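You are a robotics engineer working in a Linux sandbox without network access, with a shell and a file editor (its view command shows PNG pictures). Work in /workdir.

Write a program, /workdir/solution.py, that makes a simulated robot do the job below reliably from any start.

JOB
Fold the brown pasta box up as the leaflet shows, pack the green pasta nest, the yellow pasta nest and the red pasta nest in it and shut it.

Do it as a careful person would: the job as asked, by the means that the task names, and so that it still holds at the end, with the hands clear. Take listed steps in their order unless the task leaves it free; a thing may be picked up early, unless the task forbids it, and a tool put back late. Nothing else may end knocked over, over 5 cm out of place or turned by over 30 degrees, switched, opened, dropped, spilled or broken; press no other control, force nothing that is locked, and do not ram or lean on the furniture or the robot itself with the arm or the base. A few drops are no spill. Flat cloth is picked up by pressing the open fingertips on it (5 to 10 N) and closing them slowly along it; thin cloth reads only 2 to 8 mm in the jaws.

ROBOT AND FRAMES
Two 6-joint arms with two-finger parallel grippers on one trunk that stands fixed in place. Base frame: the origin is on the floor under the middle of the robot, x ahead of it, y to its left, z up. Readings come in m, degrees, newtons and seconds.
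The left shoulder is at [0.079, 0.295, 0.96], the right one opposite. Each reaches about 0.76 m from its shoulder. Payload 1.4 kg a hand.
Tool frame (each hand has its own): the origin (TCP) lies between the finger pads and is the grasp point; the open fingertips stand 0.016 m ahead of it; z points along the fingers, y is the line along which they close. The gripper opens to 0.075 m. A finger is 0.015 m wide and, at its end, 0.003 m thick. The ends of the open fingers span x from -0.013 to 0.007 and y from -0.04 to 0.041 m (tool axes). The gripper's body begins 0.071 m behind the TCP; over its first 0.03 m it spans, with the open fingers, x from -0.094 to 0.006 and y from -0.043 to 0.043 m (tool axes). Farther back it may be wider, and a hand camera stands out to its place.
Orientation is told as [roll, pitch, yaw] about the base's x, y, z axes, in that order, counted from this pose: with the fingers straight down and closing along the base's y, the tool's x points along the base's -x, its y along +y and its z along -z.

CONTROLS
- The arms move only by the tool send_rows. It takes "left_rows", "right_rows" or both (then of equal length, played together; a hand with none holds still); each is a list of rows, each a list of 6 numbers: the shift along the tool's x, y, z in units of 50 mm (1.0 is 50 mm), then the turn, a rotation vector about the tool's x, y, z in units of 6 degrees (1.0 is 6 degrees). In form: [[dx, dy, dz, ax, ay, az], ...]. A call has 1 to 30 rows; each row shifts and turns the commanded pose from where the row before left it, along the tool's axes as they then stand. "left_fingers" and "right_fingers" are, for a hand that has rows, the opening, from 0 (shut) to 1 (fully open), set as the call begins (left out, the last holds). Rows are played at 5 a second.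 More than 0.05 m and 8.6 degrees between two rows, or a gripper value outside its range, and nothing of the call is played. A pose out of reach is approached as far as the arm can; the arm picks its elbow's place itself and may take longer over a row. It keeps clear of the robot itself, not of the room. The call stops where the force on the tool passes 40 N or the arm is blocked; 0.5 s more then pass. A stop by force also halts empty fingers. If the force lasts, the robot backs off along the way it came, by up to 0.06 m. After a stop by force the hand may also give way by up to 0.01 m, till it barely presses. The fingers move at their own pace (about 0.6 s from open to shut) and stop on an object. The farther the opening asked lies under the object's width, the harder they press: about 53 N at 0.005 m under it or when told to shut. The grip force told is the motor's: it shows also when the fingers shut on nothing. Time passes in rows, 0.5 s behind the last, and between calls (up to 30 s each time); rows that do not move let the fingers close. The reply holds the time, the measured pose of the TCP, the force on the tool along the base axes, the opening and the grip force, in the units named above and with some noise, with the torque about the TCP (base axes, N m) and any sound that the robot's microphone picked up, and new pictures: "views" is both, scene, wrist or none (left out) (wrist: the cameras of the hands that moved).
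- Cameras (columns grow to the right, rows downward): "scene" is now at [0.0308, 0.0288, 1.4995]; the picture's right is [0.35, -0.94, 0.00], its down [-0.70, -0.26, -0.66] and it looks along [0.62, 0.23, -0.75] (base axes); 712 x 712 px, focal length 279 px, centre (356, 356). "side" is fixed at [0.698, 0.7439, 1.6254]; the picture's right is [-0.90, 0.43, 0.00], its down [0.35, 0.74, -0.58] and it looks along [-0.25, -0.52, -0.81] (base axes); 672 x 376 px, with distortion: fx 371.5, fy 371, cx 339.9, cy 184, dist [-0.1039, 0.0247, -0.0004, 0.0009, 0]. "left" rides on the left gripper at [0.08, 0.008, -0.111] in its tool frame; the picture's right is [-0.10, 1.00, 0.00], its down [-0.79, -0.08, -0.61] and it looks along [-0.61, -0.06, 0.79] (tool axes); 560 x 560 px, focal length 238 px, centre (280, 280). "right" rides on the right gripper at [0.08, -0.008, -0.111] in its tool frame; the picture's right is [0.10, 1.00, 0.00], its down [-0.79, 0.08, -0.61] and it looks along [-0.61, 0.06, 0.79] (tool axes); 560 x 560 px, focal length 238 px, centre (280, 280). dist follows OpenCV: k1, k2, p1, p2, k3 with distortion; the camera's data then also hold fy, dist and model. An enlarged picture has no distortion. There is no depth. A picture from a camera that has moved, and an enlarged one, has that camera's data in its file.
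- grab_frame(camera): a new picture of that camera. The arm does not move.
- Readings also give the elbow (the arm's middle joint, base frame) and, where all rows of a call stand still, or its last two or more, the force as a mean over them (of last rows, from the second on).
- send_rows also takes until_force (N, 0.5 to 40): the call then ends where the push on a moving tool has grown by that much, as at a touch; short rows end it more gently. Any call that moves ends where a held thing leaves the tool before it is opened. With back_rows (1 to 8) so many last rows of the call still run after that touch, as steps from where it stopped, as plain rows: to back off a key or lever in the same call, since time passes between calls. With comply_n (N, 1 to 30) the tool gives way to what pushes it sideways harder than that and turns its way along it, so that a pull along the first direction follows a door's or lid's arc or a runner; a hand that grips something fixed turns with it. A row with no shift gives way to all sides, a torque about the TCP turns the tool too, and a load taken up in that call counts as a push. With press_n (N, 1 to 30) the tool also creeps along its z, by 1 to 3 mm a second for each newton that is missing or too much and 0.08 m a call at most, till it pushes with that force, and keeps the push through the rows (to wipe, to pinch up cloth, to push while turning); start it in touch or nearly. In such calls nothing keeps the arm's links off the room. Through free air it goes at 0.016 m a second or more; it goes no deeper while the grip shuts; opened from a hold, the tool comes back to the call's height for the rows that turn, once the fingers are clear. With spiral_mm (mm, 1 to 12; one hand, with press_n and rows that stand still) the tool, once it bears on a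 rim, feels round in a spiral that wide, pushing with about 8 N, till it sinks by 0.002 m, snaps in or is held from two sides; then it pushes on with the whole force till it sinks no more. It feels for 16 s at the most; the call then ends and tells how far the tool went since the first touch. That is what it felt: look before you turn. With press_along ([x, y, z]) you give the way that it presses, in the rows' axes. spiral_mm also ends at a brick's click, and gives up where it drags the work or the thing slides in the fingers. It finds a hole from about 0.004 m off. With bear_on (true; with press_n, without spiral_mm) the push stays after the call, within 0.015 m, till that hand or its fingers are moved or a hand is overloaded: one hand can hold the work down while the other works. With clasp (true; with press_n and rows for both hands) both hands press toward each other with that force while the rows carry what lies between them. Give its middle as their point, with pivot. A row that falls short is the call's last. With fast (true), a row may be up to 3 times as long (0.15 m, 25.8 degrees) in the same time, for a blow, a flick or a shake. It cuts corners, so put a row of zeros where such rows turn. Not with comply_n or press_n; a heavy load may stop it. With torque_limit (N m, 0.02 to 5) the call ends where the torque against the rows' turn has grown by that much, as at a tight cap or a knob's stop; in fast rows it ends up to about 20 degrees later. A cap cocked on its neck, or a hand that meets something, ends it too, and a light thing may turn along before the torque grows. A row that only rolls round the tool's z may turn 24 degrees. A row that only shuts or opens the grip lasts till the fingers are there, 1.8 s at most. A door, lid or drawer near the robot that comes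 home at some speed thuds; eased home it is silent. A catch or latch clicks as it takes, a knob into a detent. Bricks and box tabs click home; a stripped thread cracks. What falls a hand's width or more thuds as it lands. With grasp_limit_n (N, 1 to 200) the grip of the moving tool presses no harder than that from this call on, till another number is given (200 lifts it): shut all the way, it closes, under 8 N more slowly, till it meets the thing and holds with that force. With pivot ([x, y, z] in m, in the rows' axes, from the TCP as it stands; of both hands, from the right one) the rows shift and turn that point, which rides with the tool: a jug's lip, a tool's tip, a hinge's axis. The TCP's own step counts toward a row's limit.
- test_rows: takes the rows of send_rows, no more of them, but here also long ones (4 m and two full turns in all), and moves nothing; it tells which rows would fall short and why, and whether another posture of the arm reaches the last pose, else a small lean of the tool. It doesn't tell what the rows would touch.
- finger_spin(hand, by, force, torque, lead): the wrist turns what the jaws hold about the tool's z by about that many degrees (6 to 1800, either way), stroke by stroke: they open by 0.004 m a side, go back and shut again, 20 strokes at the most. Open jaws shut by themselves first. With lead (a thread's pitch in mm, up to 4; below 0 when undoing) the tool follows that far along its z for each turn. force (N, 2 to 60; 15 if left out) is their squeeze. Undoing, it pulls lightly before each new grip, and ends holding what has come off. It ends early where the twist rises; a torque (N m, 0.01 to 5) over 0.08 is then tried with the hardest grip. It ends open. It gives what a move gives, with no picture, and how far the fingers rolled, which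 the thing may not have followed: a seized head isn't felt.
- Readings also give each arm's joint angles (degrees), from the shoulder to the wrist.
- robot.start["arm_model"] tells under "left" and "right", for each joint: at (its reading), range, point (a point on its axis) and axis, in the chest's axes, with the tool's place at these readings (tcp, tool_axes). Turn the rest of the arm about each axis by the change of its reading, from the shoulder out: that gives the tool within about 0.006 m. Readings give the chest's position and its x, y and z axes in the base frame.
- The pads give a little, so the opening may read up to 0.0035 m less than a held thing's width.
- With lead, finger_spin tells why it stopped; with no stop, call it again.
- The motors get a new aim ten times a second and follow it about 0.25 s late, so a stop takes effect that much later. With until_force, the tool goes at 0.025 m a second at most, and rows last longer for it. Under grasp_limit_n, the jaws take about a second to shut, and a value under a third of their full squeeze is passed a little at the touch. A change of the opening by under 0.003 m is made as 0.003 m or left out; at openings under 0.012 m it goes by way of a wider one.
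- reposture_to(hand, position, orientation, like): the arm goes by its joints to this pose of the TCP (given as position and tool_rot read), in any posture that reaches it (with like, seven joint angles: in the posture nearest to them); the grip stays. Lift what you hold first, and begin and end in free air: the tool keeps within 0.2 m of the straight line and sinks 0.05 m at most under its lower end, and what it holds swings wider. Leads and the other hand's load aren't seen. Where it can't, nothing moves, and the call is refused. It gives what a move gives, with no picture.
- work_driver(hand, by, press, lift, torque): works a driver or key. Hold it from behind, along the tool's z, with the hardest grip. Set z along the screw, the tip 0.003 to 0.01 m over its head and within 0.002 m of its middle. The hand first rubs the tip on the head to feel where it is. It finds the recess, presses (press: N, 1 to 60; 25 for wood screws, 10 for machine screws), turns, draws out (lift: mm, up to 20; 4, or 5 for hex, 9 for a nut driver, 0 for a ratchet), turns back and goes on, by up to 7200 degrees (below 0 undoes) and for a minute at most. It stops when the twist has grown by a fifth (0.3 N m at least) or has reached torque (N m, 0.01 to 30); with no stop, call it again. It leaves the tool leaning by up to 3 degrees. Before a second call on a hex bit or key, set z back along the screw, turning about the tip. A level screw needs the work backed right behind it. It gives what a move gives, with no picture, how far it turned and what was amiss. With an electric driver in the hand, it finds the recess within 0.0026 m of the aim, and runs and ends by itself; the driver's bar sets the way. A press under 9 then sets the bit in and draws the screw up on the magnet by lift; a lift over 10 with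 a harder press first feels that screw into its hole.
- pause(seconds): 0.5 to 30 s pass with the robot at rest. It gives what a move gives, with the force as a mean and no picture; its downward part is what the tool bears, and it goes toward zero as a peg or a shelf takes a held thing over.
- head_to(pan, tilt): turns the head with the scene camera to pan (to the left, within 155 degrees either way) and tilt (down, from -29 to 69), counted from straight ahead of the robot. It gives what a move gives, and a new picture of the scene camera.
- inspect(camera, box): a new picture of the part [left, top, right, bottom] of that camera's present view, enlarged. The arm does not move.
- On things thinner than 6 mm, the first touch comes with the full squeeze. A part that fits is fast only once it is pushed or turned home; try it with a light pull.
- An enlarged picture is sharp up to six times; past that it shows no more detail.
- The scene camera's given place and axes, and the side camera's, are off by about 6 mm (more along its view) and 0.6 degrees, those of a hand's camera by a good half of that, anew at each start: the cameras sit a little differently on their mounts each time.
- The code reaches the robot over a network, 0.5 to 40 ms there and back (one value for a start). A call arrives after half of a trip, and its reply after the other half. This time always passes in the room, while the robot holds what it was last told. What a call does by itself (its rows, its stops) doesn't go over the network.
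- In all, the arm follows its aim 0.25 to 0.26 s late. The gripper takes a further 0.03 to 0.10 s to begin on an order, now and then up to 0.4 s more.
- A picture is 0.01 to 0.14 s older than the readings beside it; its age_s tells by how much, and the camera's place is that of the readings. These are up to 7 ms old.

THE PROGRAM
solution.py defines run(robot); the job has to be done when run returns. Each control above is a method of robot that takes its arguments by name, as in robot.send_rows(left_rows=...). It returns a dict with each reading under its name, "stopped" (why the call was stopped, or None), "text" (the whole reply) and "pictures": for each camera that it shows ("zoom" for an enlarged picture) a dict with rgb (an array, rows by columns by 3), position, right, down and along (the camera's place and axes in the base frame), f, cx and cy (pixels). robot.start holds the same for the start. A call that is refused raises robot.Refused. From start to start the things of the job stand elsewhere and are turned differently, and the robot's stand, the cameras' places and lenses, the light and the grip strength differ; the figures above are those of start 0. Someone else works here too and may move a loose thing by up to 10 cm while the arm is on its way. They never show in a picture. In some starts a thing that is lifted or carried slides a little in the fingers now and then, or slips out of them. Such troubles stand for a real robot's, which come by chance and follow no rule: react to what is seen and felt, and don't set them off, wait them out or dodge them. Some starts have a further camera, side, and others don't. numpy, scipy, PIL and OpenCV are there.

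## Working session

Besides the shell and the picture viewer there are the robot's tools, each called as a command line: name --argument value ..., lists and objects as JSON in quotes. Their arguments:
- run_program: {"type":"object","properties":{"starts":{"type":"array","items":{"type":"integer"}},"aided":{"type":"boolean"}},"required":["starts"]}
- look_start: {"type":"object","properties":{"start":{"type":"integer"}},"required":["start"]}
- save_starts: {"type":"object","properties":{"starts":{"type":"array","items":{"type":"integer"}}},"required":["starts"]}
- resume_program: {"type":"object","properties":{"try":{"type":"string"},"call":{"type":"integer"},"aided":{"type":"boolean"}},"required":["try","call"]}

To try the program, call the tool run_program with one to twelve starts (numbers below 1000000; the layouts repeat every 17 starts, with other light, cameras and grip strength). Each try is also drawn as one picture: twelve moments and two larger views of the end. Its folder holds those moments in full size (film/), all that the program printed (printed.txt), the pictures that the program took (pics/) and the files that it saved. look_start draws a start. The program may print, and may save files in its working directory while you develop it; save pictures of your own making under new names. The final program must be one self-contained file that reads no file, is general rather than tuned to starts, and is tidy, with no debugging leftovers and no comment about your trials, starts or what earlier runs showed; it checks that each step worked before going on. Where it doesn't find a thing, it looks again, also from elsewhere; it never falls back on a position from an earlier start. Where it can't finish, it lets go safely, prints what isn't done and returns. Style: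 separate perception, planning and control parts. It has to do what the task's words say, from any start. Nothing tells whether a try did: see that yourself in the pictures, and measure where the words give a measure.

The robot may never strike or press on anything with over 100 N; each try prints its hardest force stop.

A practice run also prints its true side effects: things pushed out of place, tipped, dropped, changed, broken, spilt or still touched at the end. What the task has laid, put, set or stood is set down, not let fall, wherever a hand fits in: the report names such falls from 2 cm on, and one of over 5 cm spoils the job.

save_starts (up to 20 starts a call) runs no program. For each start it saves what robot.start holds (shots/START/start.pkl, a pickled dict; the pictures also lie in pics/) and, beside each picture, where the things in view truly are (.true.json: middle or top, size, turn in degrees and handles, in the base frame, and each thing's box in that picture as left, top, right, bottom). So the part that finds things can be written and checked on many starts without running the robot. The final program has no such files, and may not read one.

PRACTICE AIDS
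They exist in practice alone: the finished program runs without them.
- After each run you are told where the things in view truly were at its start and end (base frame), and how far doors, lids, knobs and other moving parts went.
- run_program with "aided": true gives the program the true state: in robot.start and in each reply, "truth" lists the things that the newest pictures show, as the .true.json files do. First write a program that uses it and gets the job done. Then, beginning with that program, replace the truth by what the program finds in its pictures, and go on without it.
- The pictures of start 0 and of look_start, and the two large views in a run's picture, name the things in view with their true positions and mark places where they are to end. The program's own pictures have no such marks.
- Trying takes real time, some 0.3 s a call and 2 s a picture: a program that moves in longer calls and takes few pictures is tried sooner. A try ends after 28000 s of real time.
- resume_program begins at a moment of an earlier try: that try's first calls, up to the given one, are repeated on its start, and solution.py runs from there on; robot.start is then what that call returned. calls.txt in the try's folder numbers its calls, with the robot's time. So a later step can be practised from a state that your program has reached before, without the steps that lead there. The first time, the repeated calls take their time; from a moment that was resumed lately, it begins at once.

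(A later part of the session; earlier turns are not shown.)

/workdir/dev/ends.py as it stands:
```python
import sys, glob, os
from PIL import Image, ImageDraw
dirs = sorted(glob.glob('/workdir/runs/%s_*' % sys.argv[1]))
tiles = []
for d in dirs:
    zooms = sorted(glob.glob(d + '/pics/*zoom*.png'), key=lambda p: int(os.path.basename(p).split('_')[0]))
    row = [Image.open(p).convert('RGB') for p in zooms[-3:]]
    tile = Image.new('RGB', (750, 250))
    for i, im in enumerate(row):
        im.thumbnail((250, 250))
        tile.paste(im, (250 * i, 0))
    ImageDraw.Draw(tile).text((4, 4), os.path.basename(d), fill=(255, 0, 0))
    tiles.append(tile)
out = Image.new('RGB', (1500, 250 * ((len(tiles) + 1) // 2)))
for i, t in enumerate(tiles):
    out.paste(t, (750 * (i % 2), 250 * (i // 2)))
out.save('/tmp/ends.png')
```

run_program --starts '[146,147,148,149,151,152,156,161,162,167]'

```text
start 146: the program ran to its end; ended at 1106 s after 519 calls; force stops 0; side effects: none; picture: runs/106_start146/film.png
truly, at the start (base frame, m): brown pasta box middle [0.463, 0.069, 0.751], turned 45.0 degrees; green pasta nest middle [0.593, -0.255, 0.771], turned -46.0 degrees; brown pasta box inside top [0.462, 0.07, 0.753], turned 45.0 degrees; yellow pasta nest middle [0.658, -0.192, 0.771], turned 4.0 degrees; red pasta nest middle [0.723, -0.13, 0.771], turned 54.0 degrees; brown pasta box left back ear middle [0.31, 0.058, 0.751], turned to 0.0 degrees (shut 90.0, open 0.0); brown pasta box left lid wing middle [0.248, 0.135, 0.751], turned to 0.0 degrees (shut 90.0, open 0.0); brown pasta box back wall middle [0.392, 0.14, 0.751], turned to -0.0 degrees (shut 90.0, open 0.0); brown pasta box lid middle [0.324, 0.208, 0.751], turned to 0.0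 degrees (shut 90.0, open 0.0); brown pasta box left side middle [0.381, -0.013, 0.751], turned to 0.0 degrees (shut 90.0, open 0.0); brown pasta box lid flap middle [0.26, 0.272, 0.751], turned to 0.0 degrees (shut 90.0, open 0.0); brown pasta box right lid wing middle [0.396, 0.284, 0.751], turned to 0.0 degrees (shut 90.0, open 0.0); brown pasta box right back ear middle [0.474, 0.221, 0.751], turned to 0.0 degrees (shut 90.0, open 0.0); brown pasta box right side middle [0.545, 0.151, 0.751], turned to 0.0 degrees (shut 90.0, open 0.0); brown pasta box left front ear middle [0.454, -0.085, 0.751], turned to -0.0 degrees (shut 90.0, open 0.0); brown pasta box front wall middle [0.534, -0.002, 0.751], turned to -0.0 degrees (shut 90.0, open 0.0)
truly, at the end (base frame, m): brown pasta box middle [0.506, 0.039, 0.751], turned 44.0 degrees; green pasta nest middle [0.477, 0.064, 0.765], turned -45.0 degrees; brown pasta box inside top [0.505, 0.04, 0.753], turned 44.0 degrees; yellow pasta nest middle [0.484, -0.009, 0.765], turned 37.0 degrees; red pasta nest middle [0.55, 0.056, 0.765], turned 55.0 degrees; box leaflet middle [0.574, 0.435, 0.883], turned -43.0 degrees; brown pasta box right back ear middle [0.502, 0.136, 0.776], turned to 90.5 degrees (shut 90.0, open 0.0); brown pasta box back wall middle [0.452, 0.095, 0.776], turned to 87.9 degrees (shut 90.0, open 0.0)
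truly, parts that move: brown pasta box left back ear turns from 90 (shut) to 0 (open) degrees: 0 at the start, -3.9 to 158.8 on the way, 90.7 at the end; brown pasta box left lid wing turns from 90 (shut) to 0 (open) degrees: 0 at the start, 0 to 160.7 on the way, 92.6 at the end; brown pasta box back wall turns from 90 (shut) to 0 (open) degrees: -0 at the start, -0.1 to 90.6 on the way, 87.9 at the end; brown pasta box lid turns from 90 (shut) to 0 (open) degrees: 0 at the start, 0 to 95.1 on the way, 94.7 at the end; brown pasta box left side turns from 90 (shut) to 0 (open) degrees: 0 at the start, 0 to 136.4 on the way, 89.4 at the end; brown pasta box lid flap turns from 90 (shut) to 0 (open) degrees: 0 at the start, 0 to 113.7 on the way, 85 at the end; brown pasta box right lid wing turns from 90 (shut) to 0 (open) degrees: 0 at the start, 0 to 161 on the way, 92.2 at the end; brown pasta box right back ear turns from 90 (shut) to 0 (open) degrees: 0 at the start, -3.1 to 156.9 on the way, 90.5 at the end
The nests are packed and the box is shut.

start 147: the program ran to its end; ended at 1285 s after 579 calls; force stops 0; side effects: none; picture: runs/106_start147/film.png
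truly, at the start (base frame, m): brown pasta box middle [0.476, 0.171, 0.751], turned 0.0 degrees; green pasta nest middle [0.417, -0.15, 0.771], turned -93.0 degrees; brown pasta box inside top [0.476, 0.173, 0.753], turned 0.0 degrees; yellow pasta nest middle [0.507, -0.155, 0.771], turned -43.0 degrees; red pasta nest middle [0.597, -0.161, 0.771], turned 7.0 degrees; brown pasta box left side middle [0.36, 0.171, 0.751], turned to 0.0 degrees (shut 90.0, open 0.0); brown pasta box left front ear middle [0.36, 0.069, 0.751], turned to -0.0 degrees (shut 90.0, open 0.0); brown pasta box left back ear middle [0.361, 0.271, 0.751], turned to 0.0 degrees (shut 90.0, open 0.0); brown pasta box front wall middle [0.476, 0.07, 0.751], turned to -0.0 degrees (shut 90.0, open 0.0); brown pasta box wall top middle [0.476, 0.043, 0.751], turned to -0.0 degrees (shut 90.0, open 0.0); brown pasta box inner wall middle [0.476, 0.016, 0.751], turned to 0.0 degrees (shut 90.0, open 0.0); brown pasta box back wall middle [0.476, 0.272, 0.751], turned to -0.0 degrees (shut 90.0, open 0.0); brown pasta box left lid wing middle [0.371, 0.371, 0.751], turned to 0.0 degrees (shut 90.0, open 0.0); brown pasta box right side middle [0.592, 0.171, 0.751], turned to 0.0 degrees (shut 90.0, open 0.0); brown pasta box right front ear middle [0.592, 0.069, 0.751], turned to -0.0 degrees (shut 90.0, open 0.0); brown pasta box lid middle [0.476, 0.367, 0.751], turned to 0.0 degrees (shut 90.0, open 0.0)
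truly, at the end (base frame, m): brown pasta box middle [0.518, 0.057, 0.751], turned 40.0 degrees; green pasta nest middle [0.563, 0.073, 0.765], turned -94.0 degrees; brown pasta box inside top [0.517, 0.059, 0.753], turned 40.0 degrees; yellow pasta nest middle [0.491, 0.085, 0.765], turned -44.0 degrees; red pasta nest middle [0.492, 0.014, 0.765], turned 5.0 degrees; brown pasta box right back ear middle [0.52, 0.155, 0.776], turned to 91.2 degrees (shut 90.0, open 0.0); brown pasta box back wall middle [0.468, 0.116, 0.776], turned to 87.9 degrees (shut 90.0, open 0.0); pasta board middle [0.507, -0.155, 0.754], turned -93.0 degrees; brown pasta box left back ear middle [0.422, 0.071, 0.776], turned to 91.8 degrees (shut 90.0, open 0.0)
truly, parts that move: brown pasta box left side turns from 90 (shut) to 0 (open) degrees: 0 at the start, 0 to 135.4 on the way, 89.7 at the end; brown pasta box left front ear turns from 90 (shut) to 0 (open) degrees: -0 at the start, -2.1 to 131.3 on the way, 89.6 at the end; brown pasta box left back ear turns from 90 (shut) to 0 (open) degrees: 0 at the start, -2.1 to 159.9 on the way, 91.8 at the end; brown pasta box front wall turns from 90 (shut) to 0 (open) degrees: -0 at the start, -0 to 94.2 on the way, 89.5 at the end; brown pasta box wall top turns from 90 (shut) to 0 (open) degrees: -0 at the start, -0 to 98.4 on the way, 81.4 at the end; brown pasta box inner wall turns from 90 (shut) to 0 (open) degrees: 0 at the start, -0.9 to 107.6 on the way, 97.7 at the end; brown pasta box back wall turns from 90 (shut) to 0 (open) degrees: -0 at the start, -0.4 to 90.7 on the way, 87.9 at the end; brown pasta box left lid wing turns from 90 (shut) to 0 (open) degrees: 0 at the start, 0 to 172 on the way, 99.9 at the end
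The nests are packed and the box is shut.

start 148: the program ran to its end; ended at 1192 s after 578 calls; force stops 1, the hardest at 40 N; side effects: none; picture: runs/106_start148/film.png
truly, at the start (base frame, m): brown pasta box middle [0.357, 0.104, 0.751], turned 45.0 degrees; green pasta nest middle [0.514, -0.208, 0.771], turned -42.0 degrees; brown pasta box inside top [0.356, 0.106, 0.753], turned 45.0 degrees; yellow pasta nest middle [0.574, -0.141, 0.771], turned 8.0 degrees; red pasta nest middle [0.634, -0.074, 0.771], turned 58.0 degrees; brown pasta box left back ear middle [0.204, 0.093, 0.751], turned to 0.0 degrees (shut 90.0, open 0.0); brown pasta box back wall middle [0.286, 0.176, 0.751], turned to -0.0 degrees (shut 90.0, open 0.0); brown pasta box left side middle [0.275, 0.022, 0.751], turned to 0.0 degrees (shut 90.0, open 0.0); brown pasta box left lid wing middle [0.141, 0.171, 0.751], turned to 0.0 degrees (shut 90.0, open 0.0); brown pasta box lid middle [0.218, 0.243, 0.751], turned to 0.0 degrees (shut 90.0, open 0.0); brown pasta box right back ear middle [0.368, 0.257, 0.751], turned to 0.0 degrees (shut 90.0, open 0.0); brown pasta box left front ear middle [0.348, -0.05, 0.751], turned to -0.0 degrees (shut 90.0, open 0.0); brown pasta box front wall middle [0.428, 0.033, 0.751], turned to -0.0 degrees (shut 90.0, open 0.0); brown pasta box right side middle [0.439, 0.186, 0.751], turned to 0.0 degrees (shut 90.0, open 0.0); brown pasta box wall top middle [0.447, 0.014, 0.751], turned to -0.0 degrees (shut 90.0, open 0.0); brown pasta box right lid wing middle [0.29, 0.32, 0.751], turned to 0.0 degrees (shut 90.0, open 0.0)
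truly, at the end (base frame, m): brown pasta box middle [0.465, 0.027, 0.751], turned 37.0 degrees; green pasta nest middle [0.514, 0.041, 0.765], turned -41.0 degrees; brown pasta box inside top [0.464, 0.029, 0.753], turned 37.0 degrees; yellow pasta nest middle [0.442, 0.058, 0.765], turned 7.0 degrees; red pasta nest middle [0.436, -0.016, 0.765], turned 58.0 degrees; box leaflet middle [0.441, 0.472, 0.883], turned -47.0 degrees; brown pasta box right back ear middle [0.473, 0.125, 0.776], turned to 89.6 degrees (shut 90.0, open 0.0); brown pasta box back wall middle [0.419, 0.089, 0.776], turned to 87.5 degrees (shut 90.0, open 0.0); brown pasta box left back ear middle [0.37, 0.047, 0.775], turned to 89.5 degrees (shut 90.0, open 0.0); brown pasta box right lid wing middle [0.532, 0.083, 0.778], turned to 90.9 degrees (shut 90.0, open 0.0); brown pasta box lid middle [0.461, 0.033, 0.796], turned to 95.1 degrees (shut 90.0, open 0.0); brown pasta box right side middle [0.539, 0.082, 0.776], turned to 89.7 degrees (shut 90.0, open 0.0); brown pasta box left front ear middle [0.46, -0.069, 0.775], turned to 89.6 degrees (shut 90.0, open 0.0)
truly, parts that move: brown pasta box left back ear turns from 90 (shut) to 0 (open) degrees: 0 at the start, -2.1 to 163.4 on the way, 89.5 at the end; brown pasta box back wall turns from 90 (shut) to 0 (open) degrees: -0 at the start, -0.1 to 90.6 on the way, 87.5 at the end; brown pasta box left side turns from 90 (shut) to 0 (open) degrees: 0 at the start, 0 to 135.4 on the way, 90.5 at the end; brown pasta box left lid wing turns from 90 (shut) to 0 (open) degrees: 0 at the start, 0 to 162.1 on the way, 93.5 at the end; brown pasta box lid turns from 90 (shut) to 0 (open) degrees: 0 at the start, -0.3 to 95.1 on the way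, 95.1 at the end; brown pasta box right back ear turns from 90 (shut) to 0 (open) degrees: 0 at the start, -3.3 to 154.8 on the way, 89.6 at the end; brown pasta box left front ear turns from 90 (shut) to 0 (open) degrees: -0 at the start, -2.1 to 135.3 on the way, 89.6 at the end; brown pasta box front wall turns from 90 (shut) to 0 (open) degrees: -0 at the start, -0 to 93.3 on the way, 89.5 at the end
The nests are packed and the box is shut.

start 149: the program ran to its end; ended at 1241 s after 581 calls; force stops 0; side effects: none; picture: runs/106_start149/film.png
truly, at the start (base frame, m): brown pasta box middle [0.392, 0.21, 0.751], turned 45.0 degrees; green pasta nest middle [0.574, -0.07, 0.771], turned -44.0 degrees; brown pasta box inside top [0.391, 0.212, 0.753], turned 45.0 degrees; yellow pasta nest middle [0.636, -0.005, 0.771], turned 6.0 degrees; red pasta nest middle [0.698, 0.06, 0.771], turned 56.0 degrees; brown pasta box back wall middle [0.321, 0.282, 0.751], turned to -0.0 degrees (shut 90.0, open 0.0); brown pasta box left back ear middle [0.24, 0.2, 0.751], turned to 0.0 degrees (shut 90.0, open 0.0); brown pasta box left side middle [0.31, 0.129, 0.751], turned to 0.0 degrees (shut 90.0, open 0.0); brown pasta box lid middle [0.253, 0.349, 0.751], turned to 0.0 degrees (shut 90.0, open 0.0); brown pasta box left lid wing middle [0.177, 0.277, 0.751], turned to 0.0 degrees (shut 90.0, open 0.0); brown pasta box right back ear middle [0.403, 0.363, 0.751], turned to 0.0 degrees (shut 90.0, open 0.0); brown pasta box right side middle [0.474, 0.292, 0.751], turned to 0.0 degrees (shut 90.0, open 0.0); brown pasta box right lid wing middle [0.326, 0.426, 0.751], turned to 0.0 degrees (shut 90.0, open 0.0); brown pasta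 box front wall middle [0.463, 0.139, 0.751], turned to -0.0 degrees (shut 90.0, open 0.0); brown pasta box left front ear middle [0.383, 0.056, 0.751], turned to -0.0 degrees (shut 90.0, open 0.0); brown pasta box lid flap middle [0.189, 0.413, 0.751], turned to 0.0 degrees (shut 90.0, open 0.0)
truly, at the end (base frame, m): brown pasta box middle [0.493, 0.102, 0.751], turned 46.0 degrees; green pasta nest middle [0.537, 0.118, 0.765], turned 0.0 degrees; brown pasta box inside top [0.492, 0.103, 0.753], turned 46.0 degrees; yellow pasta nest middle [0.469, 0.13, 0.765], turned 4.0 degrees; red pasta nest middle [0.474, 0.056, 0.765], turned 45.0 degrees; box leaflet middle [0.518, 0.543, 0.883], turned -38.0 degrees; brown pasta box right back ear middle [0.486, 0.199, 0.776], turned to 91.8 degrees (shut 90.0, open 0.0); brown pasta box back wall middle [0.437, 0.156, 0.776], turned to 87.8 degrees (shut 90.0, open 0.0); brown pasta box left back ear middle [0.396, 0.106, 0.776], turned to 91.8 degrees (shut 90.0, open 0.0); brown pasta box lid middle [0.488, 0.107, 0.797], turned to 94.4 degrees (shut 90.0, open 0.0); brown pasta box right lid wing middle [0.55, 0.167, 0.778], turned to 92.0 degrees (shut 90.0, open 0.0); brown pasta box right side middle [0.557, 0.167, 0.776], turned to 89.7 degrees (shut 90.0, open 0.0)
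truly, parts that move: brown pasta box back wall turns from 90 (shut) to 0 (open) degrees: -0 at the start, -0.1 to 90.7 on the way, 87.8 at the end; brown pasta box left back ear turns from 90 (shut) to 0 (open) degrees: 0 at the start, -2.6 to 160.9 on the way, 91.8 at the end; brown pasta box left side turns from 90 (shut) to 0 (open) degrees: 0 at the start, 0 to 135.7 on the way, 89.8 at the end; brown pasta box lid turns from 90 (shut) to 0 (open) degrees: 0 at the start, 0 to 95.1 on the way, 94.4 at the end; brown pasta box left lid wing turns from 90 (shut) to 0 (open) degrees: 0 at the start, 0 to 166 on the way, 96 at the end; brown pasta box right back ear turns from 90 (shut) to 0 (open) degrees: 0 at the start, -4.4 to 159.6 on the way, 91.8 at the end; brown pasta box right side turns from 90 (shut) to 0 (open) degrees: 0 at the start, 0 to 136.7 on the way, 89.7 at the end; brown pasta box right lid wing turns from 90 (shut) to 0 (open) degrees: 0 at the start, 0 to 160.5 on the way, 92 at the end
The nests are packed and the box is shut.

start 151: the program ran to its end; ended at 1636 s after 797 calls; force stops 0; side effects: none; picture: runs/106_start151/film.png
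truly, at the start (base frame, m): brown pasta box middle [0.476, 0.171, 0.751], turned 0.0 degrees; green pasta nest middle [0.41, -0.125, 0.771], turned -90.0 degrees; brown pasta box inside top [0.476, 0.173, 0.753], turned 0.0 degrees; yellow pasta nest middle [0.5, -0.125, 0.771], turned -40.0 degrees; red pasta nest middle [0.59, -0.125, 0.771], turned 10.0 degrees; brown pasta box left side middle [0.36, 0.171, 0.751], turned to 0.0 degrees (shut 90.0, open 0.0); pasta board middle [0.5, -0.125, 0.754], turned -90.0 degrees; brown pasta box left front ear middle [0.36, 0.069, 0.751], turned to -0.0 degrees (shut 90.0, open 0.0); brown pasta box left back ear middle [0.361, 0.271, 0.751], turned to 0.0 degrees (shut 90.0, open 0.0); brown pasta box inner wall middle [0.476, 0.016, 0.751], turned to 0.0 degrees (shut 90.0, open 0.0); brown pasta box wall top middle [0.476, 0.043, 0.751], turned to -0.0 degrees (shut 90.0, open 0.0); brown pasta box front wall middle [0.476, 0.07, 0.751], turned to -0.0 degrees (shut 90.0, open 0.0); brown pasta box back wall middle [0.476, 0.272, 0.751], turned to -0.0 degrees (shut 90.0, open 0.0); brown pasta box left lid wing middle [0.371, 0.371, 0.751], turned to 0.0 degrees (shut 90.0, open 0.0); brown pasta box lid middle [0.476, 0.367, 0.751], turned to 0.0 degrees (shut 90.0, open 0.0); brown pasta box right side middle [0.592, 0.171, 0.751], turned to 0.0 degrees (shut 90.0, open 0.0)
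truly, at the end (base frame, m): brown pasta box middle [0.455, 0.169, 0.751], turned 34.0 degrees; green pasta nest middle [0.506, 0.178, 0.765], turned -94.0 degrees; brown pasta box inside top [0.454, 0.17, 0.753], turned 34.0 degrees; yellow pasta nest middle [0.427, 0.118, 0.765], turned -66.0 degrees; red pasta nest middle [0.431, 0.199, 0.765], turned -14.0 degrees; brown pasta box lid flap middle [0.426, 0.212, 0.942], turned to 15.1 degrees (shut 90.0, open 0.0); brown pasta box lid middle [0.408, 0.239, 0.858], turned to 55.1 degrees (shut 90.0, open 0.0); brown pasta box right lid wing middle [0.491, 0.272, 0.855], turned to 91.0 degrees (shut 90.0, open 0.0); brown pasta box left lid wing middle [0.347, 0.176, 0.855], turned to 94.6 degrees (shut 90.0, open 0.0); brown pasta box back wall middle [0.404, 0.245, 0.771], turned to 52.6 degrees (shut 90.0, open 0.0); brown pasta box right back ear middle [0.468, 0.266, 0.776], turned to 89.2 degrees (shut 90.0, open 0.0); brown pasta box left back ear middle [0.36, 0.195, 0.776], turned to 88.6 degrees (shut 90.0, open 0.0); brown pasta box right side middle [0.531, 0.22, 0.776], turned to 89.6 degrees (shut 90.0, open 0.0); brown pasta box left side middle [0.378, 0.118, 0.776], turned to 89.6 degrees (shut 90.0, open 0.0); brown pasta box wall top middle [0.495, 0.108, 0.799], turned to 93.4 degrees (shut 90.0, open 0.0); brown pasta box inner wall middle [0.493, 0.111, 0.775], turned to 85.7 degrees (shut 90.0, open 0.0)
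truly, parts that move: brown pasta box left side turns from 90 (shut) to 0 (open) degrees: 0 at the start, 0 to 134.4 on the way, 89.6 at the end; brown pasta box left front ear turns from 90 (shut) to 0 (open) degrees: -0 at the start, -0.5 to 132.8 on the way, 89.6 at the end; brown pasta box left back ear turns from 90 (shut) to 0 (open) degrees: 0 at the start, -0.5 to 166.4 on the way, 88.6 at the end; brown pasta box inner wall turns from 90 (shut) to 0 (open) degrees: 0 at the start, 0 to 107.8 on the way, 85.7 at the end; brown pasta box wall top turns from 90 (shut) to 0 (open) degrees: -0 at the start, -0 to 98.3 on the way, 93.4 at the end; brown pasta box front wall turns from 90 (shut) to 0 (open) degrees: -0 at the start, -0 to 94.8 on the way, 89.4 at the end; brown pasta box back wall turns from 90 (shut) to 0 (open) degrees: -0 at the start, -0.3 to 90.8 on the way, 52.6 at the end; brown pasta box left lid wing turns from 90 (shut) to 0 (open) degrees: 0 at the start, 0 to 168.2 on the way, 94.6 at the end
Stopped, as the lid does not stay shut. Not done: shutting the lid

start 152: the program ran to its end; ended at 1482 s after 677 calls; force stops 0; side effects: none; picture: runs/106_start152/film.png
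truly, at the start (base frame, m): brown pasta box middle [0.428, 0.175, 0.751], turned 45.0 degrees; green pasta nest middle [0.597, -0.133, 0.771], turned -42.0 degrees; brown pasta box inside top [0.426, 0.176, 0.753], turned 45.0 degrees; yellow pasta nest middle [0.657, -0.066, 0.771], turned 8.0 degrees; red pasta nest middle [0.717, 0.001, 0.771], turned 58.0 degrees; brown pasta box left back ear middle [0.275, 0.164, 0.751], turned to 0.0 degrees (shut 90.0, open 0.0); brown pasta box left front ear middle [0.418, 0.021, 0.751], turned to -0.0 degrees (shut 90.0, open 0.0); brown pasta box left side middle [0.346, 0.093, 0.751], turned to 0.0 degrees (shut 90.0, open 0.0); brown pasta box back wall middle [0.356, 0.246, 0.751], turned to -0.0 degrees (shut 90.0, open 0.0); brown pasta box left lid wing middle [0.212, 0.241, 0.751], turned to 0.0 degrees (shut 90.0, open 0.0); brown pasta box lid middle [0.289, 0.314, 0.751], turned to 0.0 degrees (shut 90.0, open 0.0); brown pasta box front wall middle [0.499, 0.104, 0.751], turned to -0.0 degrees (shut 90.0, open 0.0); brown pasta box right back ear middle [0.438, 0.328, 0.751], turned to 0.0 degrees (shut 90.0, open 0.0); brown pasta box wall top middle [0.518, 0.084, 0.751], turned to -0.0 degrees (shut 90.0, open 0.0); brown pasta box lid flap middle [0.224, 0.378, 0.751], turned to 0.0 degrees (shut 90.0, open 0.0); brown pasta box inner wall middle [0.537, 0.065, 0.751], turned to 0.0 degrees (shut 90.0, open 0.0)
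truly, at the end (base frame, m): brown pasta box middle [0.464, 0.109, 0.751], turned 39.0 degrees; green pasta nest middle [0.436, 0.067, 0.765], turned -56.0 degrees; brown pasta box inside top [0.463, 0.11, 0.753], turned 39.0 degrees; yellow pasta nest middle [0.44, 0.142, 0.765], turned -7.0 degrees; red pasta nest middle [0.509, 0.127, 0.765], turned 31.0 degrees; box leaflet middle [0.523, 0.543, 0.883], turned -41.0 degrees; brown pasta box right back ear middle [0.468, 0.207, 0.775], turned to 89.4 degrees (shut 90.0, open 0.0); brown pasta box back wall middle [0.415, 0.17, 0.776], turned to 87.5 degrees (shut 90.0, open 0.0); brown pasta box left back ear middle [0.368, 0.126, 0.776], turned to 89.9 degrees (shut 90.0, open 0.0); brown pasta box lid middle [0.46, 0.115, 0.796], turned to 95.1 degrees (shut 90.0, open 0.0); brown pasta box right lid wing middle [0.529, 0.168, 0.778], turned to 89.3 degrees (shut 90.0, open 0.0); brown pasta box right side middle [0.535, 0.166, 0.776], turned to 90.3 degrees (shut 90.0, open 0.0); brown pasta box left lid wing middle [0.394, 0.059, 0.778], turned to 91.9 degrees (shut 90.0, open 0.0); brown pasta box left side middle [0.393, 0.052, 0.776], turned to 89.7 degrees (shut 90.0, open 0.0)
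truly, parts that move: brown pasta box left back ear turns from 90 (shut) to 0 (open) degrees: 0 at the start, -3.5 to 160.5 on the way, 89.9 at the end; brown pasta box left front ear turns from 90 (shut) to 0 (open) degrees: -0 at the start, -3.5 to 135.2 on the way, 89.6 at the end; brown pasta box left side turns from 90 (shut) to 0 (open) degrees: 0 at the start, 0 to 136.2 on the way, 89.7 at the end; brown pasta box back wall turns from 90 (shut) to 0 (open) degrees: -0 at the start, -0.4 to 90.6 on the way, 87.5 at the end; brown pasta box left lid wing turns from 90 (shut) to 0 (open) degrees: 0 at the start, 0 to 160.8 on the way, 91.9 at the end; brown pasta box lid turns from 90 (shut) to 0 (open) degrees: 0 at the start, 0 to 95.1 on the way, 95.1 at the end; brown pasta box front wall turns from 90 (shut) to 0 (open) degrees: -0 at the start, -0 to 93.7 on the way, 89.4 at the end; brown pasta box right back ear turns from 90 (shut) to 0 (open) degrees: 0 at the start, -5.9 to 154.6 on the way, 89.4 at the end
The nests are packed and the box is shut.

start 156: the program ran to its end; ended at 1216 s after 573 calls; force stops 0; side effects: none; picture: runs/106_start156/film.png
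truly, at the start (base frame, m): brown pasta box middle [0.476, 0.171, 0.751], turned 0.0 degrees; green pasta nest middle [0.352, -0.139, 0.771], turned -95.0 degrees; brown pasta box inside top [0.476, 0.173, 0.753], turned 0.0 degrees; yellow pasta nest middle [0.442, -0.148, 0.771], turned -45.0 degrees; red pasta nest middle [0.531, -0.156, 0.771], turned 5.0 degrees; brown pasta box left side middle [0.36, 0.171, 0.751], turned to 0.0 degrees (shut 90.0, open 0.0); brown pasta box left front ear middle [0.36, 0.069, 0.751], turned to -0.0 degrees (shut 90.0, open 0.0); brown pasta box left back ear middle [0.361, 0.271, 0.751], turned to 0.0 degrees (shut 90.0, open 0.0); brown pasta box front wall middle [0.476, 0.07, 0.751], turned to -0.0 degrees (shut 90.0, open 0.0); brown pasta box back wall middle [0.476, 0.272, 0.751], turned to -0.0 degrees (shut 90.0, open 0.0); brown pasta box wall top middle [0.476, 0.043, 0.751], turned to -0.0 degrees (shut 90.0, open 0.0); brown pasta box left lid wing middle [0.371, 0.371, 0.751], turned to 0.0 degrees (shut 90.0, open 0.0); brown pasta box inner wall middle [0.476, 0.016, 0.751], turned to 0.0 degrees (shut 90.0, open 0.0); brown pasta box lid middle [0.476, 0.367, 0.751], turned to 0.0 degrees (shut 90.0, open 0.0); brown pasta box right side middle [0.592, 0.171, 0.751], turned to 0.0 degrees (shut 90.0, open 0.0); brown pasta box right front ear middle [0.592, 0.069, 0.751], turned to -0.0 degrees (shut 90.0, open 0.0)
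truly, at the end (base frame, m): brown pasta box middle [0.517, 0.06, 0.751], turned 31.0 degrees; green pasta nest middle [0.564, 0.068, 0.765], turned -110.0 degrees; brown pasta box inside top [0.516, 0.061, 0.753], turned 31.0 degrees; yellow pasta nest middle [0.485, 0.018, 0.765], turned -60.0 degrees; red pasta nest middle [0.5, 0.089, 0.765], turned -11.0 degrees; pasta board middle [0.442, -0.148, 0.754], turned -95.0 degrees; brown pasta box back wall middle [0.477, 0.127, 0.776], turned to 87.6 degrees (shut 90.0, open 0.0); brown pasta box left back ear middle [0.424, 0.09, 0.776], turned to 90.0 degrees (shut 90.0, open 0.0); brown pasta box right back ear middle [0.535, 0.156, 0.776], turned to 89.8 degrees (shut 90.0, open 0.0)
truly, parts that move: brown pasta box left side turns from 90 (shut) to 0 (open) degrees: 0 at the start, 0 to 132 on the way, 89.1 at the end; brown pasta box left front ear turns from 90 (shut) to 0 (open) degrees: -0 at the start, -0 to 133.9 on the way, 89.6 at the end; brown pasta box left back ear turns from 90 (shut) to 0 (open) degrees: 0 at the start, 0 to 165.8 on the way, 90 at the end; brown pasta box front wall turns from 90 (shut) to 0 (open) degrees: -0 at the start, -0 to 94.5 on the way, 89.5 at the end; brown pasta box back wall turns from 90 (shut) to 0 (open) degrees: -0 at the start, -0.1 to 90.6 on the way, 87.6 at the end; brown pasta box wall top turns from 90 (shut) to 0 (open) degrees: -0 at the start, -0 to 98.4 on the way, 81 at the end; brown pasta box left lid wing turns from 90 (shut) to 0 (open) degrees: 0 at the start, 0 to 160.2 on the way, 92.6 at the end; brown pasta box inner wall turns from 90 (shut) to 0 (open) degrees: 0 at the start, -0.6 to 107.7 on the way, 98.1 at the end
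The nests are packed and the box is shut.

start 161: the program ran to its end; ended at 1187 s after 544 calls; force stops 0; side effects: none; picture: runs/106_start161/film.png
truly, at the start (base frame, m): brown pasta box middle [0.428, 0.034, 0.751], turned 45.0 degrees; green pasta nest middle [0.547, -0.277, 0.771], turned -42.0 degrees; brown pasta box inside top [0.426, 0.035, 0.753], turned 45.0 degrees; yellow pasta nest middle [0.607, -0.21, 0.771], turned 8.0 degrees; red pasta nest middle [0.668, -0.144, 0.771], turned 58.0 degrees; brown pasta box left back ear middle [0.275, 0.023, 0.751], turned to 0.0 degrees (shut 90.0, open 0.0); brown pasta box left lid wing middle [0.212, 0.1, 0.751], turned to 0.0 degrees (shut 90.0, open 0.0); brown pasta box back wall middle [0.356, 0.105, 0.751], turned to -0.0 degrees (shut 90.0, open 0.0); brown pasta box left side middle [0.346, -0.048, 0.751], turned to 0.0 degrees (shut 90.0, open 0.0); brown pasta box lid middle [0.289, 0.172, 0.751], turned to 0.0 degrees (shut 90.0, open 0.0); brown pasta box left front ear middle [0.418, -0.121, 0.751], turned to -0.0 degrees (shut 90.0, open 0.0); brown pasta box lid flap middle [0.224, 0.237, 0.751], turned to 0.0 degrees (shut 90.0, open 0.0); brown pasta box right back ear middle [0.438, 0.186, 0.751], turned to 0.0 degrees (shut 90.0, open 0.0); brown pasta box right lid wing middle [0.361, 0.249, 0.751], turned to 0.0 degrees (shut 90.0, open 0.0); brown pasta box front wall middle [0.499, -0.038, 0.751], turned to -0.0 degrees (shut 90.0, open 0.0); brown pasta box right side middle [0.509, 0.115, 0.751], turned to 0.0 degrees (shut 90.0, open 0.0)
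truly, at the end (base frame, m): brown pasta box middle [0.514, 0.043, 0.751], turned 47.0 degrees; green pasta nest middle [0.556, 0.063, 0.765], turned -42.0 degrees; brown pasta box inside top [0.513, 0.044, 0.753], turned 47.0 degrees; yellow pasta nest middle [0.495, -0.003, 0.765], turned 7.0 degrees; red pasta nest middle [0.489, 0.067, 0.765], turned 60.0 degrees; box leaflet middle [0.588, 0.386, 0.883], turned -58.0 degrees; brown pasta box right back ear middle [0.505, 0.139, 0.776], turned to 90.7 degrees (shut 90.0, open 0.0); brown pasta box back wall middle [0.457, 0.095, 0.776], turned to 87.8 degrees (shut 90.0, open 0.0); pasta board middle [0.608, -0.21, 0.754], turned -42.0 degrees
truly, parts that move: brown pasta box left back ear turns from 90 (shut) to 0 (open) degrees: 0 at the start, -1.9 to 164.4 on the way, 90.5 at the end; brown pasta box left lid wing turns from 90 (shut) to 0 (open) degrees: 0 at the start, 0 to 161.8 on the way, 93.3 at the end; brown pasta box back wall turns from 90 (shut) to 0 (open) degrees: -0 at the start, -0.1 to 90.7 on the way, 87.8 at the end; brown pasta box left side turns from 90 (shut) to 0 (open) degrees: 0 at the start, 0 to 135.3 on the way, 89 at the end; brown pasta box lid turns from 90 (shut) to 0 (open) degrees: 0 at the start, 0 to 95 on the way, 94.8 at the end; brown pasta box left front ear turns from 90 (shut) to 0 (open) degrees: -0 at the start, -1.9 to 139.8 on the way, 89.6 at the end; brown pasta box lid flap turns from 90 (shut) to 0 (open) degrees: 0 at the start, 0 to 111.8 on the way, 85 at the end; brown pasta box right back ear turns from 90 (shut) to 0 (open) degrees: 0 at the start, -6.4 to 164.3 on the way, 90.7 at the end
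The nests are packed and the box is shut.

start 162: the program ran to its end; ended at 1104 s after 529 calls; force stops 0; side effects: none; picture: runs/106_start162/film.png
truly, at the start (base frame, m): brown pasta box middle [0.392, 0.069, 0.751], turned 45.0 degrees; green pasta nest middle [0.655, -0.325, 0.771], turned 47.0 degrees; brown pasta box inside top [0.391, 0.07, 0.753], turned 45.0 degrees; yellow pasta nest middle [0.589, -0.264, 0.771], turned 97.0 degrees; red pasta nest middle [0.523, -0.202, 0.771], turned 147.0 degrees; brown pasta box left back ear middle [0.24, 0.058, 0.751], turned to 0.0 degrees (shut 90.0, open 0.0); brown pasta box left side middle [0.31, -0.013, 0.751], turned to 0.0 degrees (shut 90.0, open 0.0); brown pasta box back wall middle [0.321, 0.14, 0.751], turned to -0.0 degrees (shut 90.0, open 0.0); brown pasta box left lid wing middle [0.177, 0.135, 0.751], turned to 0.0 degrees (shut 90.0, open 0.0); brown pasta box left front ear middle [0.383, -0.085, 0.751], turned to -0.0 degrees (shut 90.0, open 0.0); brown pasta box lid middle [0.253, 0.208, 0.751], turned to 0.0 degrees (shut 90.0, open 0.0); brown pasta box front wall middle [0.464, -0.002, 0.751], turned to -0.0 degrees (shut 90.0, open 0.0); brown pasta box wall top middle [0.483, -0.022, 0.751], turned to -0.0 degrees (shut 90.0, open 0.0); brown pasta box right back ear middle [0.403, 0.221, 0.751], turned to 0.0 degrees (shut 90.0, open 0.0); brown pasta box right side middle [0.474, 0.151, 0.751], turned to 0.0 degrees (shut 90.0, open 0.0); brown pasta box lid flap middle [0.189, 0.272, 0.751], turned to 0.0 degrees (shut 90.0, open 0.0)
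truly, at the end (base frame, m): brown pasta box middle [0.475, 0.043, 0.751], turned 46.0 degrees; green pasta nest middle [0.515, 0.066, 0.765], turned 46.0 degrees; brown pasta box inside top [0.474, 0.044, 0.753], turned 46.0 degrees; yellow pasta nest middle [0.453, -0.003, 0.765], turned 96.0 degrees; red pasta nest middle [0.442, 0.067, 0.765], turned 146.0 degrees; box leaflet middle [0.505, 0.453, 0.883], turned -38.0 degrees; brown pasta box right back ear middle [0.468, 0.14, 0.776], turned to 90.8 degrees (shut 90.0, open 0.0); brown pasta box back wall middle [0.419, 0.097, 0.776], turned to 87.8 degrees (shut 90.0, open 0.0); pasta board middle [0.589, -0.264, 0.754], turned 47.0 degrees; brown pasta box left back ear middle [0.378, 0.047, 0.776], turned to 90.5 degrees (shut 90.0, open 0.0)
truly, parts that move: brown pasta box left back ear turns from 90 (shut) to 0 (open) degrees: 0 at the start, -2.5 to 161.8 on the way, 90.5 at the end; brown pasta box left side turns from 90 (shut) to 0 (open) degrees: 0 at the start, 0 to 135.6 on the way, 89.5 at the end; brown pasta box back wall turns from 90 (shut) to 0 (open) degrees: -0 at the start, -0.1 to 90.7 on the way, 87.8 at the end; brown pasta box left lid wing turns from 90 (shut) to 0 (open) degrees: 0 at the start, 0 to 161.8 on the way, 93.5 at the end; brown pasta box left front ear turns from 90 (shut) to 0 (open) degrees: -0 at the start, -2.5 to 138.3 on the way, 89.6 at the end; brown pasta box lid turns from 90 (shut) to 0 (open) degrees: 0 at the start, 0 to 95 on the way, 94.8 at the end; brown pasta box front wall turns from 90 (shut) to 0 (open) degrees: -0 at the start, -2.2 to 94.2 on the way, 89.5 at the end; brown pasta box wall top turns from 90 (shut) to 0 (open) degrees: -0 at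 the start, -0 to 98.4 on the way, 80.6 at the end
The nests are packed and the box is shut.

start 167: the program ran to its end; ended at 1294 s after 602 calls; force stops 0; side effects: none; picture: runs/106_start167/film.png
truly, at the start (base frame, m): brown pasta box middle [0.286, 0.175, 0.751], turned 45.0 degrees; green pasta nest middle [0.429, -0.101, 0.771], turned -59.0 degrees; brown pasta box inside top [0.285, 0.176, 0.753], turned 45.0 degrees; yellow pasta nest middle [0.506, -0.055, 0.771], turned -9.0 degrees; red pasta nest middle [0.583, -0.008, 0.771], turned 41.0 degrees; brown pasta box right side middle [0.368, 0.257, 0.751], turned to 0.0 degrees (shut 90.0, open 0.0); brown pasta box front wall middle [0.357, 0.104, 0.751], turned to -0.0 degrees (shut 90.0, open 0.0); brown pasta box right front ear middle [0.44, 0.184, 0.751], turned to -0.0 degrees (shut 90.0, open 0.0); brown pasta box wall top middle [0.377, 0.084, 0.751], turned to -0.0 degrees (shut 90.0, open 0.0); brown pasta box back wall middle [0.215, 0.246, 0.751], turned to -0.0 degrees (shut 90.0, open 0.0); brown pasta box right back ear middle [0.297, 0.327, 0.751], turned to 0.0 degrees (shut 90.0, open 0.0); brown pasta box inner wall middle [0.396, 0.065, 0.751], turned to 0.0 degrees (shut 90.0, open 0.0); brown pasta box left side middle [0.204, 0.093, 0.751], turned to 0.0 degrees (shut 90.0, open 0.0); brown pasta box left front ear middle [0.277, 0.021, 0.751], turned to -0.0 degrees (shut 90.0, open 0.0); brown pasta box left back ear middle [0.134, 0.164, 0.751], turned to 0.0 degrees (shut 90.0, open 0.0); brown pasta box lid middle [0.147, 0.314, 0.751], turned to 0.0 degrees (shut 90.0, open 0.0)
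truly, at the end (base frame, m): brown pasta box middle [0.449, 0.184, 0.751], turned 29.0 degrees; green pasta nest middle [0.496, 0.191, 0.765], turned -86.0 degrees; brown pasta box inside top [0.449, 0.186, 0.753], turned 29.0 degrees; yellow pasta nest middle [0.432, 0.216, 0.765], turned 3.0 degrees; red pasta nest middle [0.414, 0.148, 0.765], turned 12.0 degrees; box leaflet middle [0.381, 0.572, 0.883], turned -40.0 degrees; brown pasta box back wall middle [0.412, 0.252, 0.776], turned to 87.6 degrees (shut 90.0, open 0.0); brown pasta box left back ear middle [0.357, 0.217, 0.776], turned to 89.8 degrees (shut 90.0, open 0.0); brown pasta box right back ear middle [0.47, 0.28, 0.776], turned to 89.7 degrees (shut 90.0, open 0.0); brown pasta box lid middle [0.446, 0.19, 0.796], turned to 95.0 degrees (shut 90.0, open 0.0); brown pasta box left lid wing middle [0.372, 0.146, 0.778], turned to 92.4 degrees (shut 90.0, open 0.0); brown pasta box left side middle [0.369, 0.14, 0.776], turned to 89.7 degrees (shut 90.0, open 0.0); brown pasta box right lid wing middle [0.523, 0.231, 0.778], turned to 89.6 degrees (shut 90.0, open 0.0); brown pasta box right side middle [0.529, 0.229, 0.776], turned to 89.8 degrees (shut 90.0, open 0.0); brown pasta box wall top middle [0.485, 0.12, 0.8], turned to 81.1 degrees (shut 90.0, open 0.0); brown pasta box lid flap middle [0.481, 0.127, 0.773], turned to 84.7 degrees (shut 90.0, open 0.0)
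truly, parts that move: brown pasta box right side turns from 90 (shut) to 0 (open) degrees: 0 at the start, 0 to 137.2 on the way, 89.8 at the end; brown pasta box front wall turns from 90 (shut) to 0 (open) degrees: -0 at the start, -0 to 94.2 on the way, 89.5 at the end; brown pasta box right front ear turns from 90 (shut) to 0 (open) degrees: -0 at the start, -5.6 to 132.6 on the way, 89.6 at the end; brown pasta box wall top turns from 90 (shut) to 0 (open) degrees: -0 at the start, -0 to 98.6 on the way, 81.1 at the end; brown pasta box back wall turns from 90 (shut) to 0 (open) degrees: -0 at the start, -0.2 to 90.6 on the way, 87.6 at the end; brown pasta box right back ear turns from 90 (shut) to 0 (open) degrees: 0 at the start, -5.5 to 153.3 on the way, 89.7 at the end; brown pasta box inner wall turns from 90 (shut) to 0 (open) degrees: 0 at the start, -1.5 to 104.5 on the way, 98 at the end; brown pasta box left side turns from 90 (shut) to 0 (open) degrees: 0 at the start, 0 to 136.1 on the way, 89.7 at the end
The nests are packed and the box is shut.
```

```bash
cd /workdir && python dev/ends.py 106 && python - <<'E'
import re
ls=[l.split() for l in open('/workdir/runs/106_start151/calls.txt')]
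out=[];
for i,l in enumerate(ls):
    if l[3]=='inspect' and i+2<len(ls) and ls[i+1][3]==ls[i+2][3]=='inspect' and ls[i-1][3]!='inspect': out.append(f'{l[0]}@{float(l[1]):.0f}')
print(' '.join(out))
E
ls runs/106_start151/pics/*zoom.png | tail -120 | xargs -n1 basename | cut -c1-3 | tr '\n' ' '
```

```text
45@101 69@164 85@204 101@244 111@262 131@305 149@347 160@366 177@399 194@437 213@488 231@546 242@567 258@608 269@625 280@642 324@714 344@757 355@776 370@809 386@850 398@877 409@928 432@980 456@1030 470@1060 482@1087 493@1115 507@1155 520@1185 535@1211 550@1239 563@1260 596@1310 630@1365 663@1419 696@1473 729@1527 762@1581 795@1635
270 271 273 280 281 283 285 298 299 300 302 309 310 311 314 321 322 323 325 367 368 369 371 388 389 390 392 399 400 401 404 415 416 417 419 432 433 434 436 445 446 447 449 457 458 459 461 481 482 483 485 506 507 508 510 520 521 522 524 533 534 535 537 544 545 546 548 559 560 561 567 572 573 574 575 576 582 588 589 590 591 592 598 603 604 605 606 607 609 616 617 618 620 650 651 652 654 685 686 687 689 719 720 721 723 752 753 754 756 786 787 788 790 820 821 822 824 853 854 855 
```

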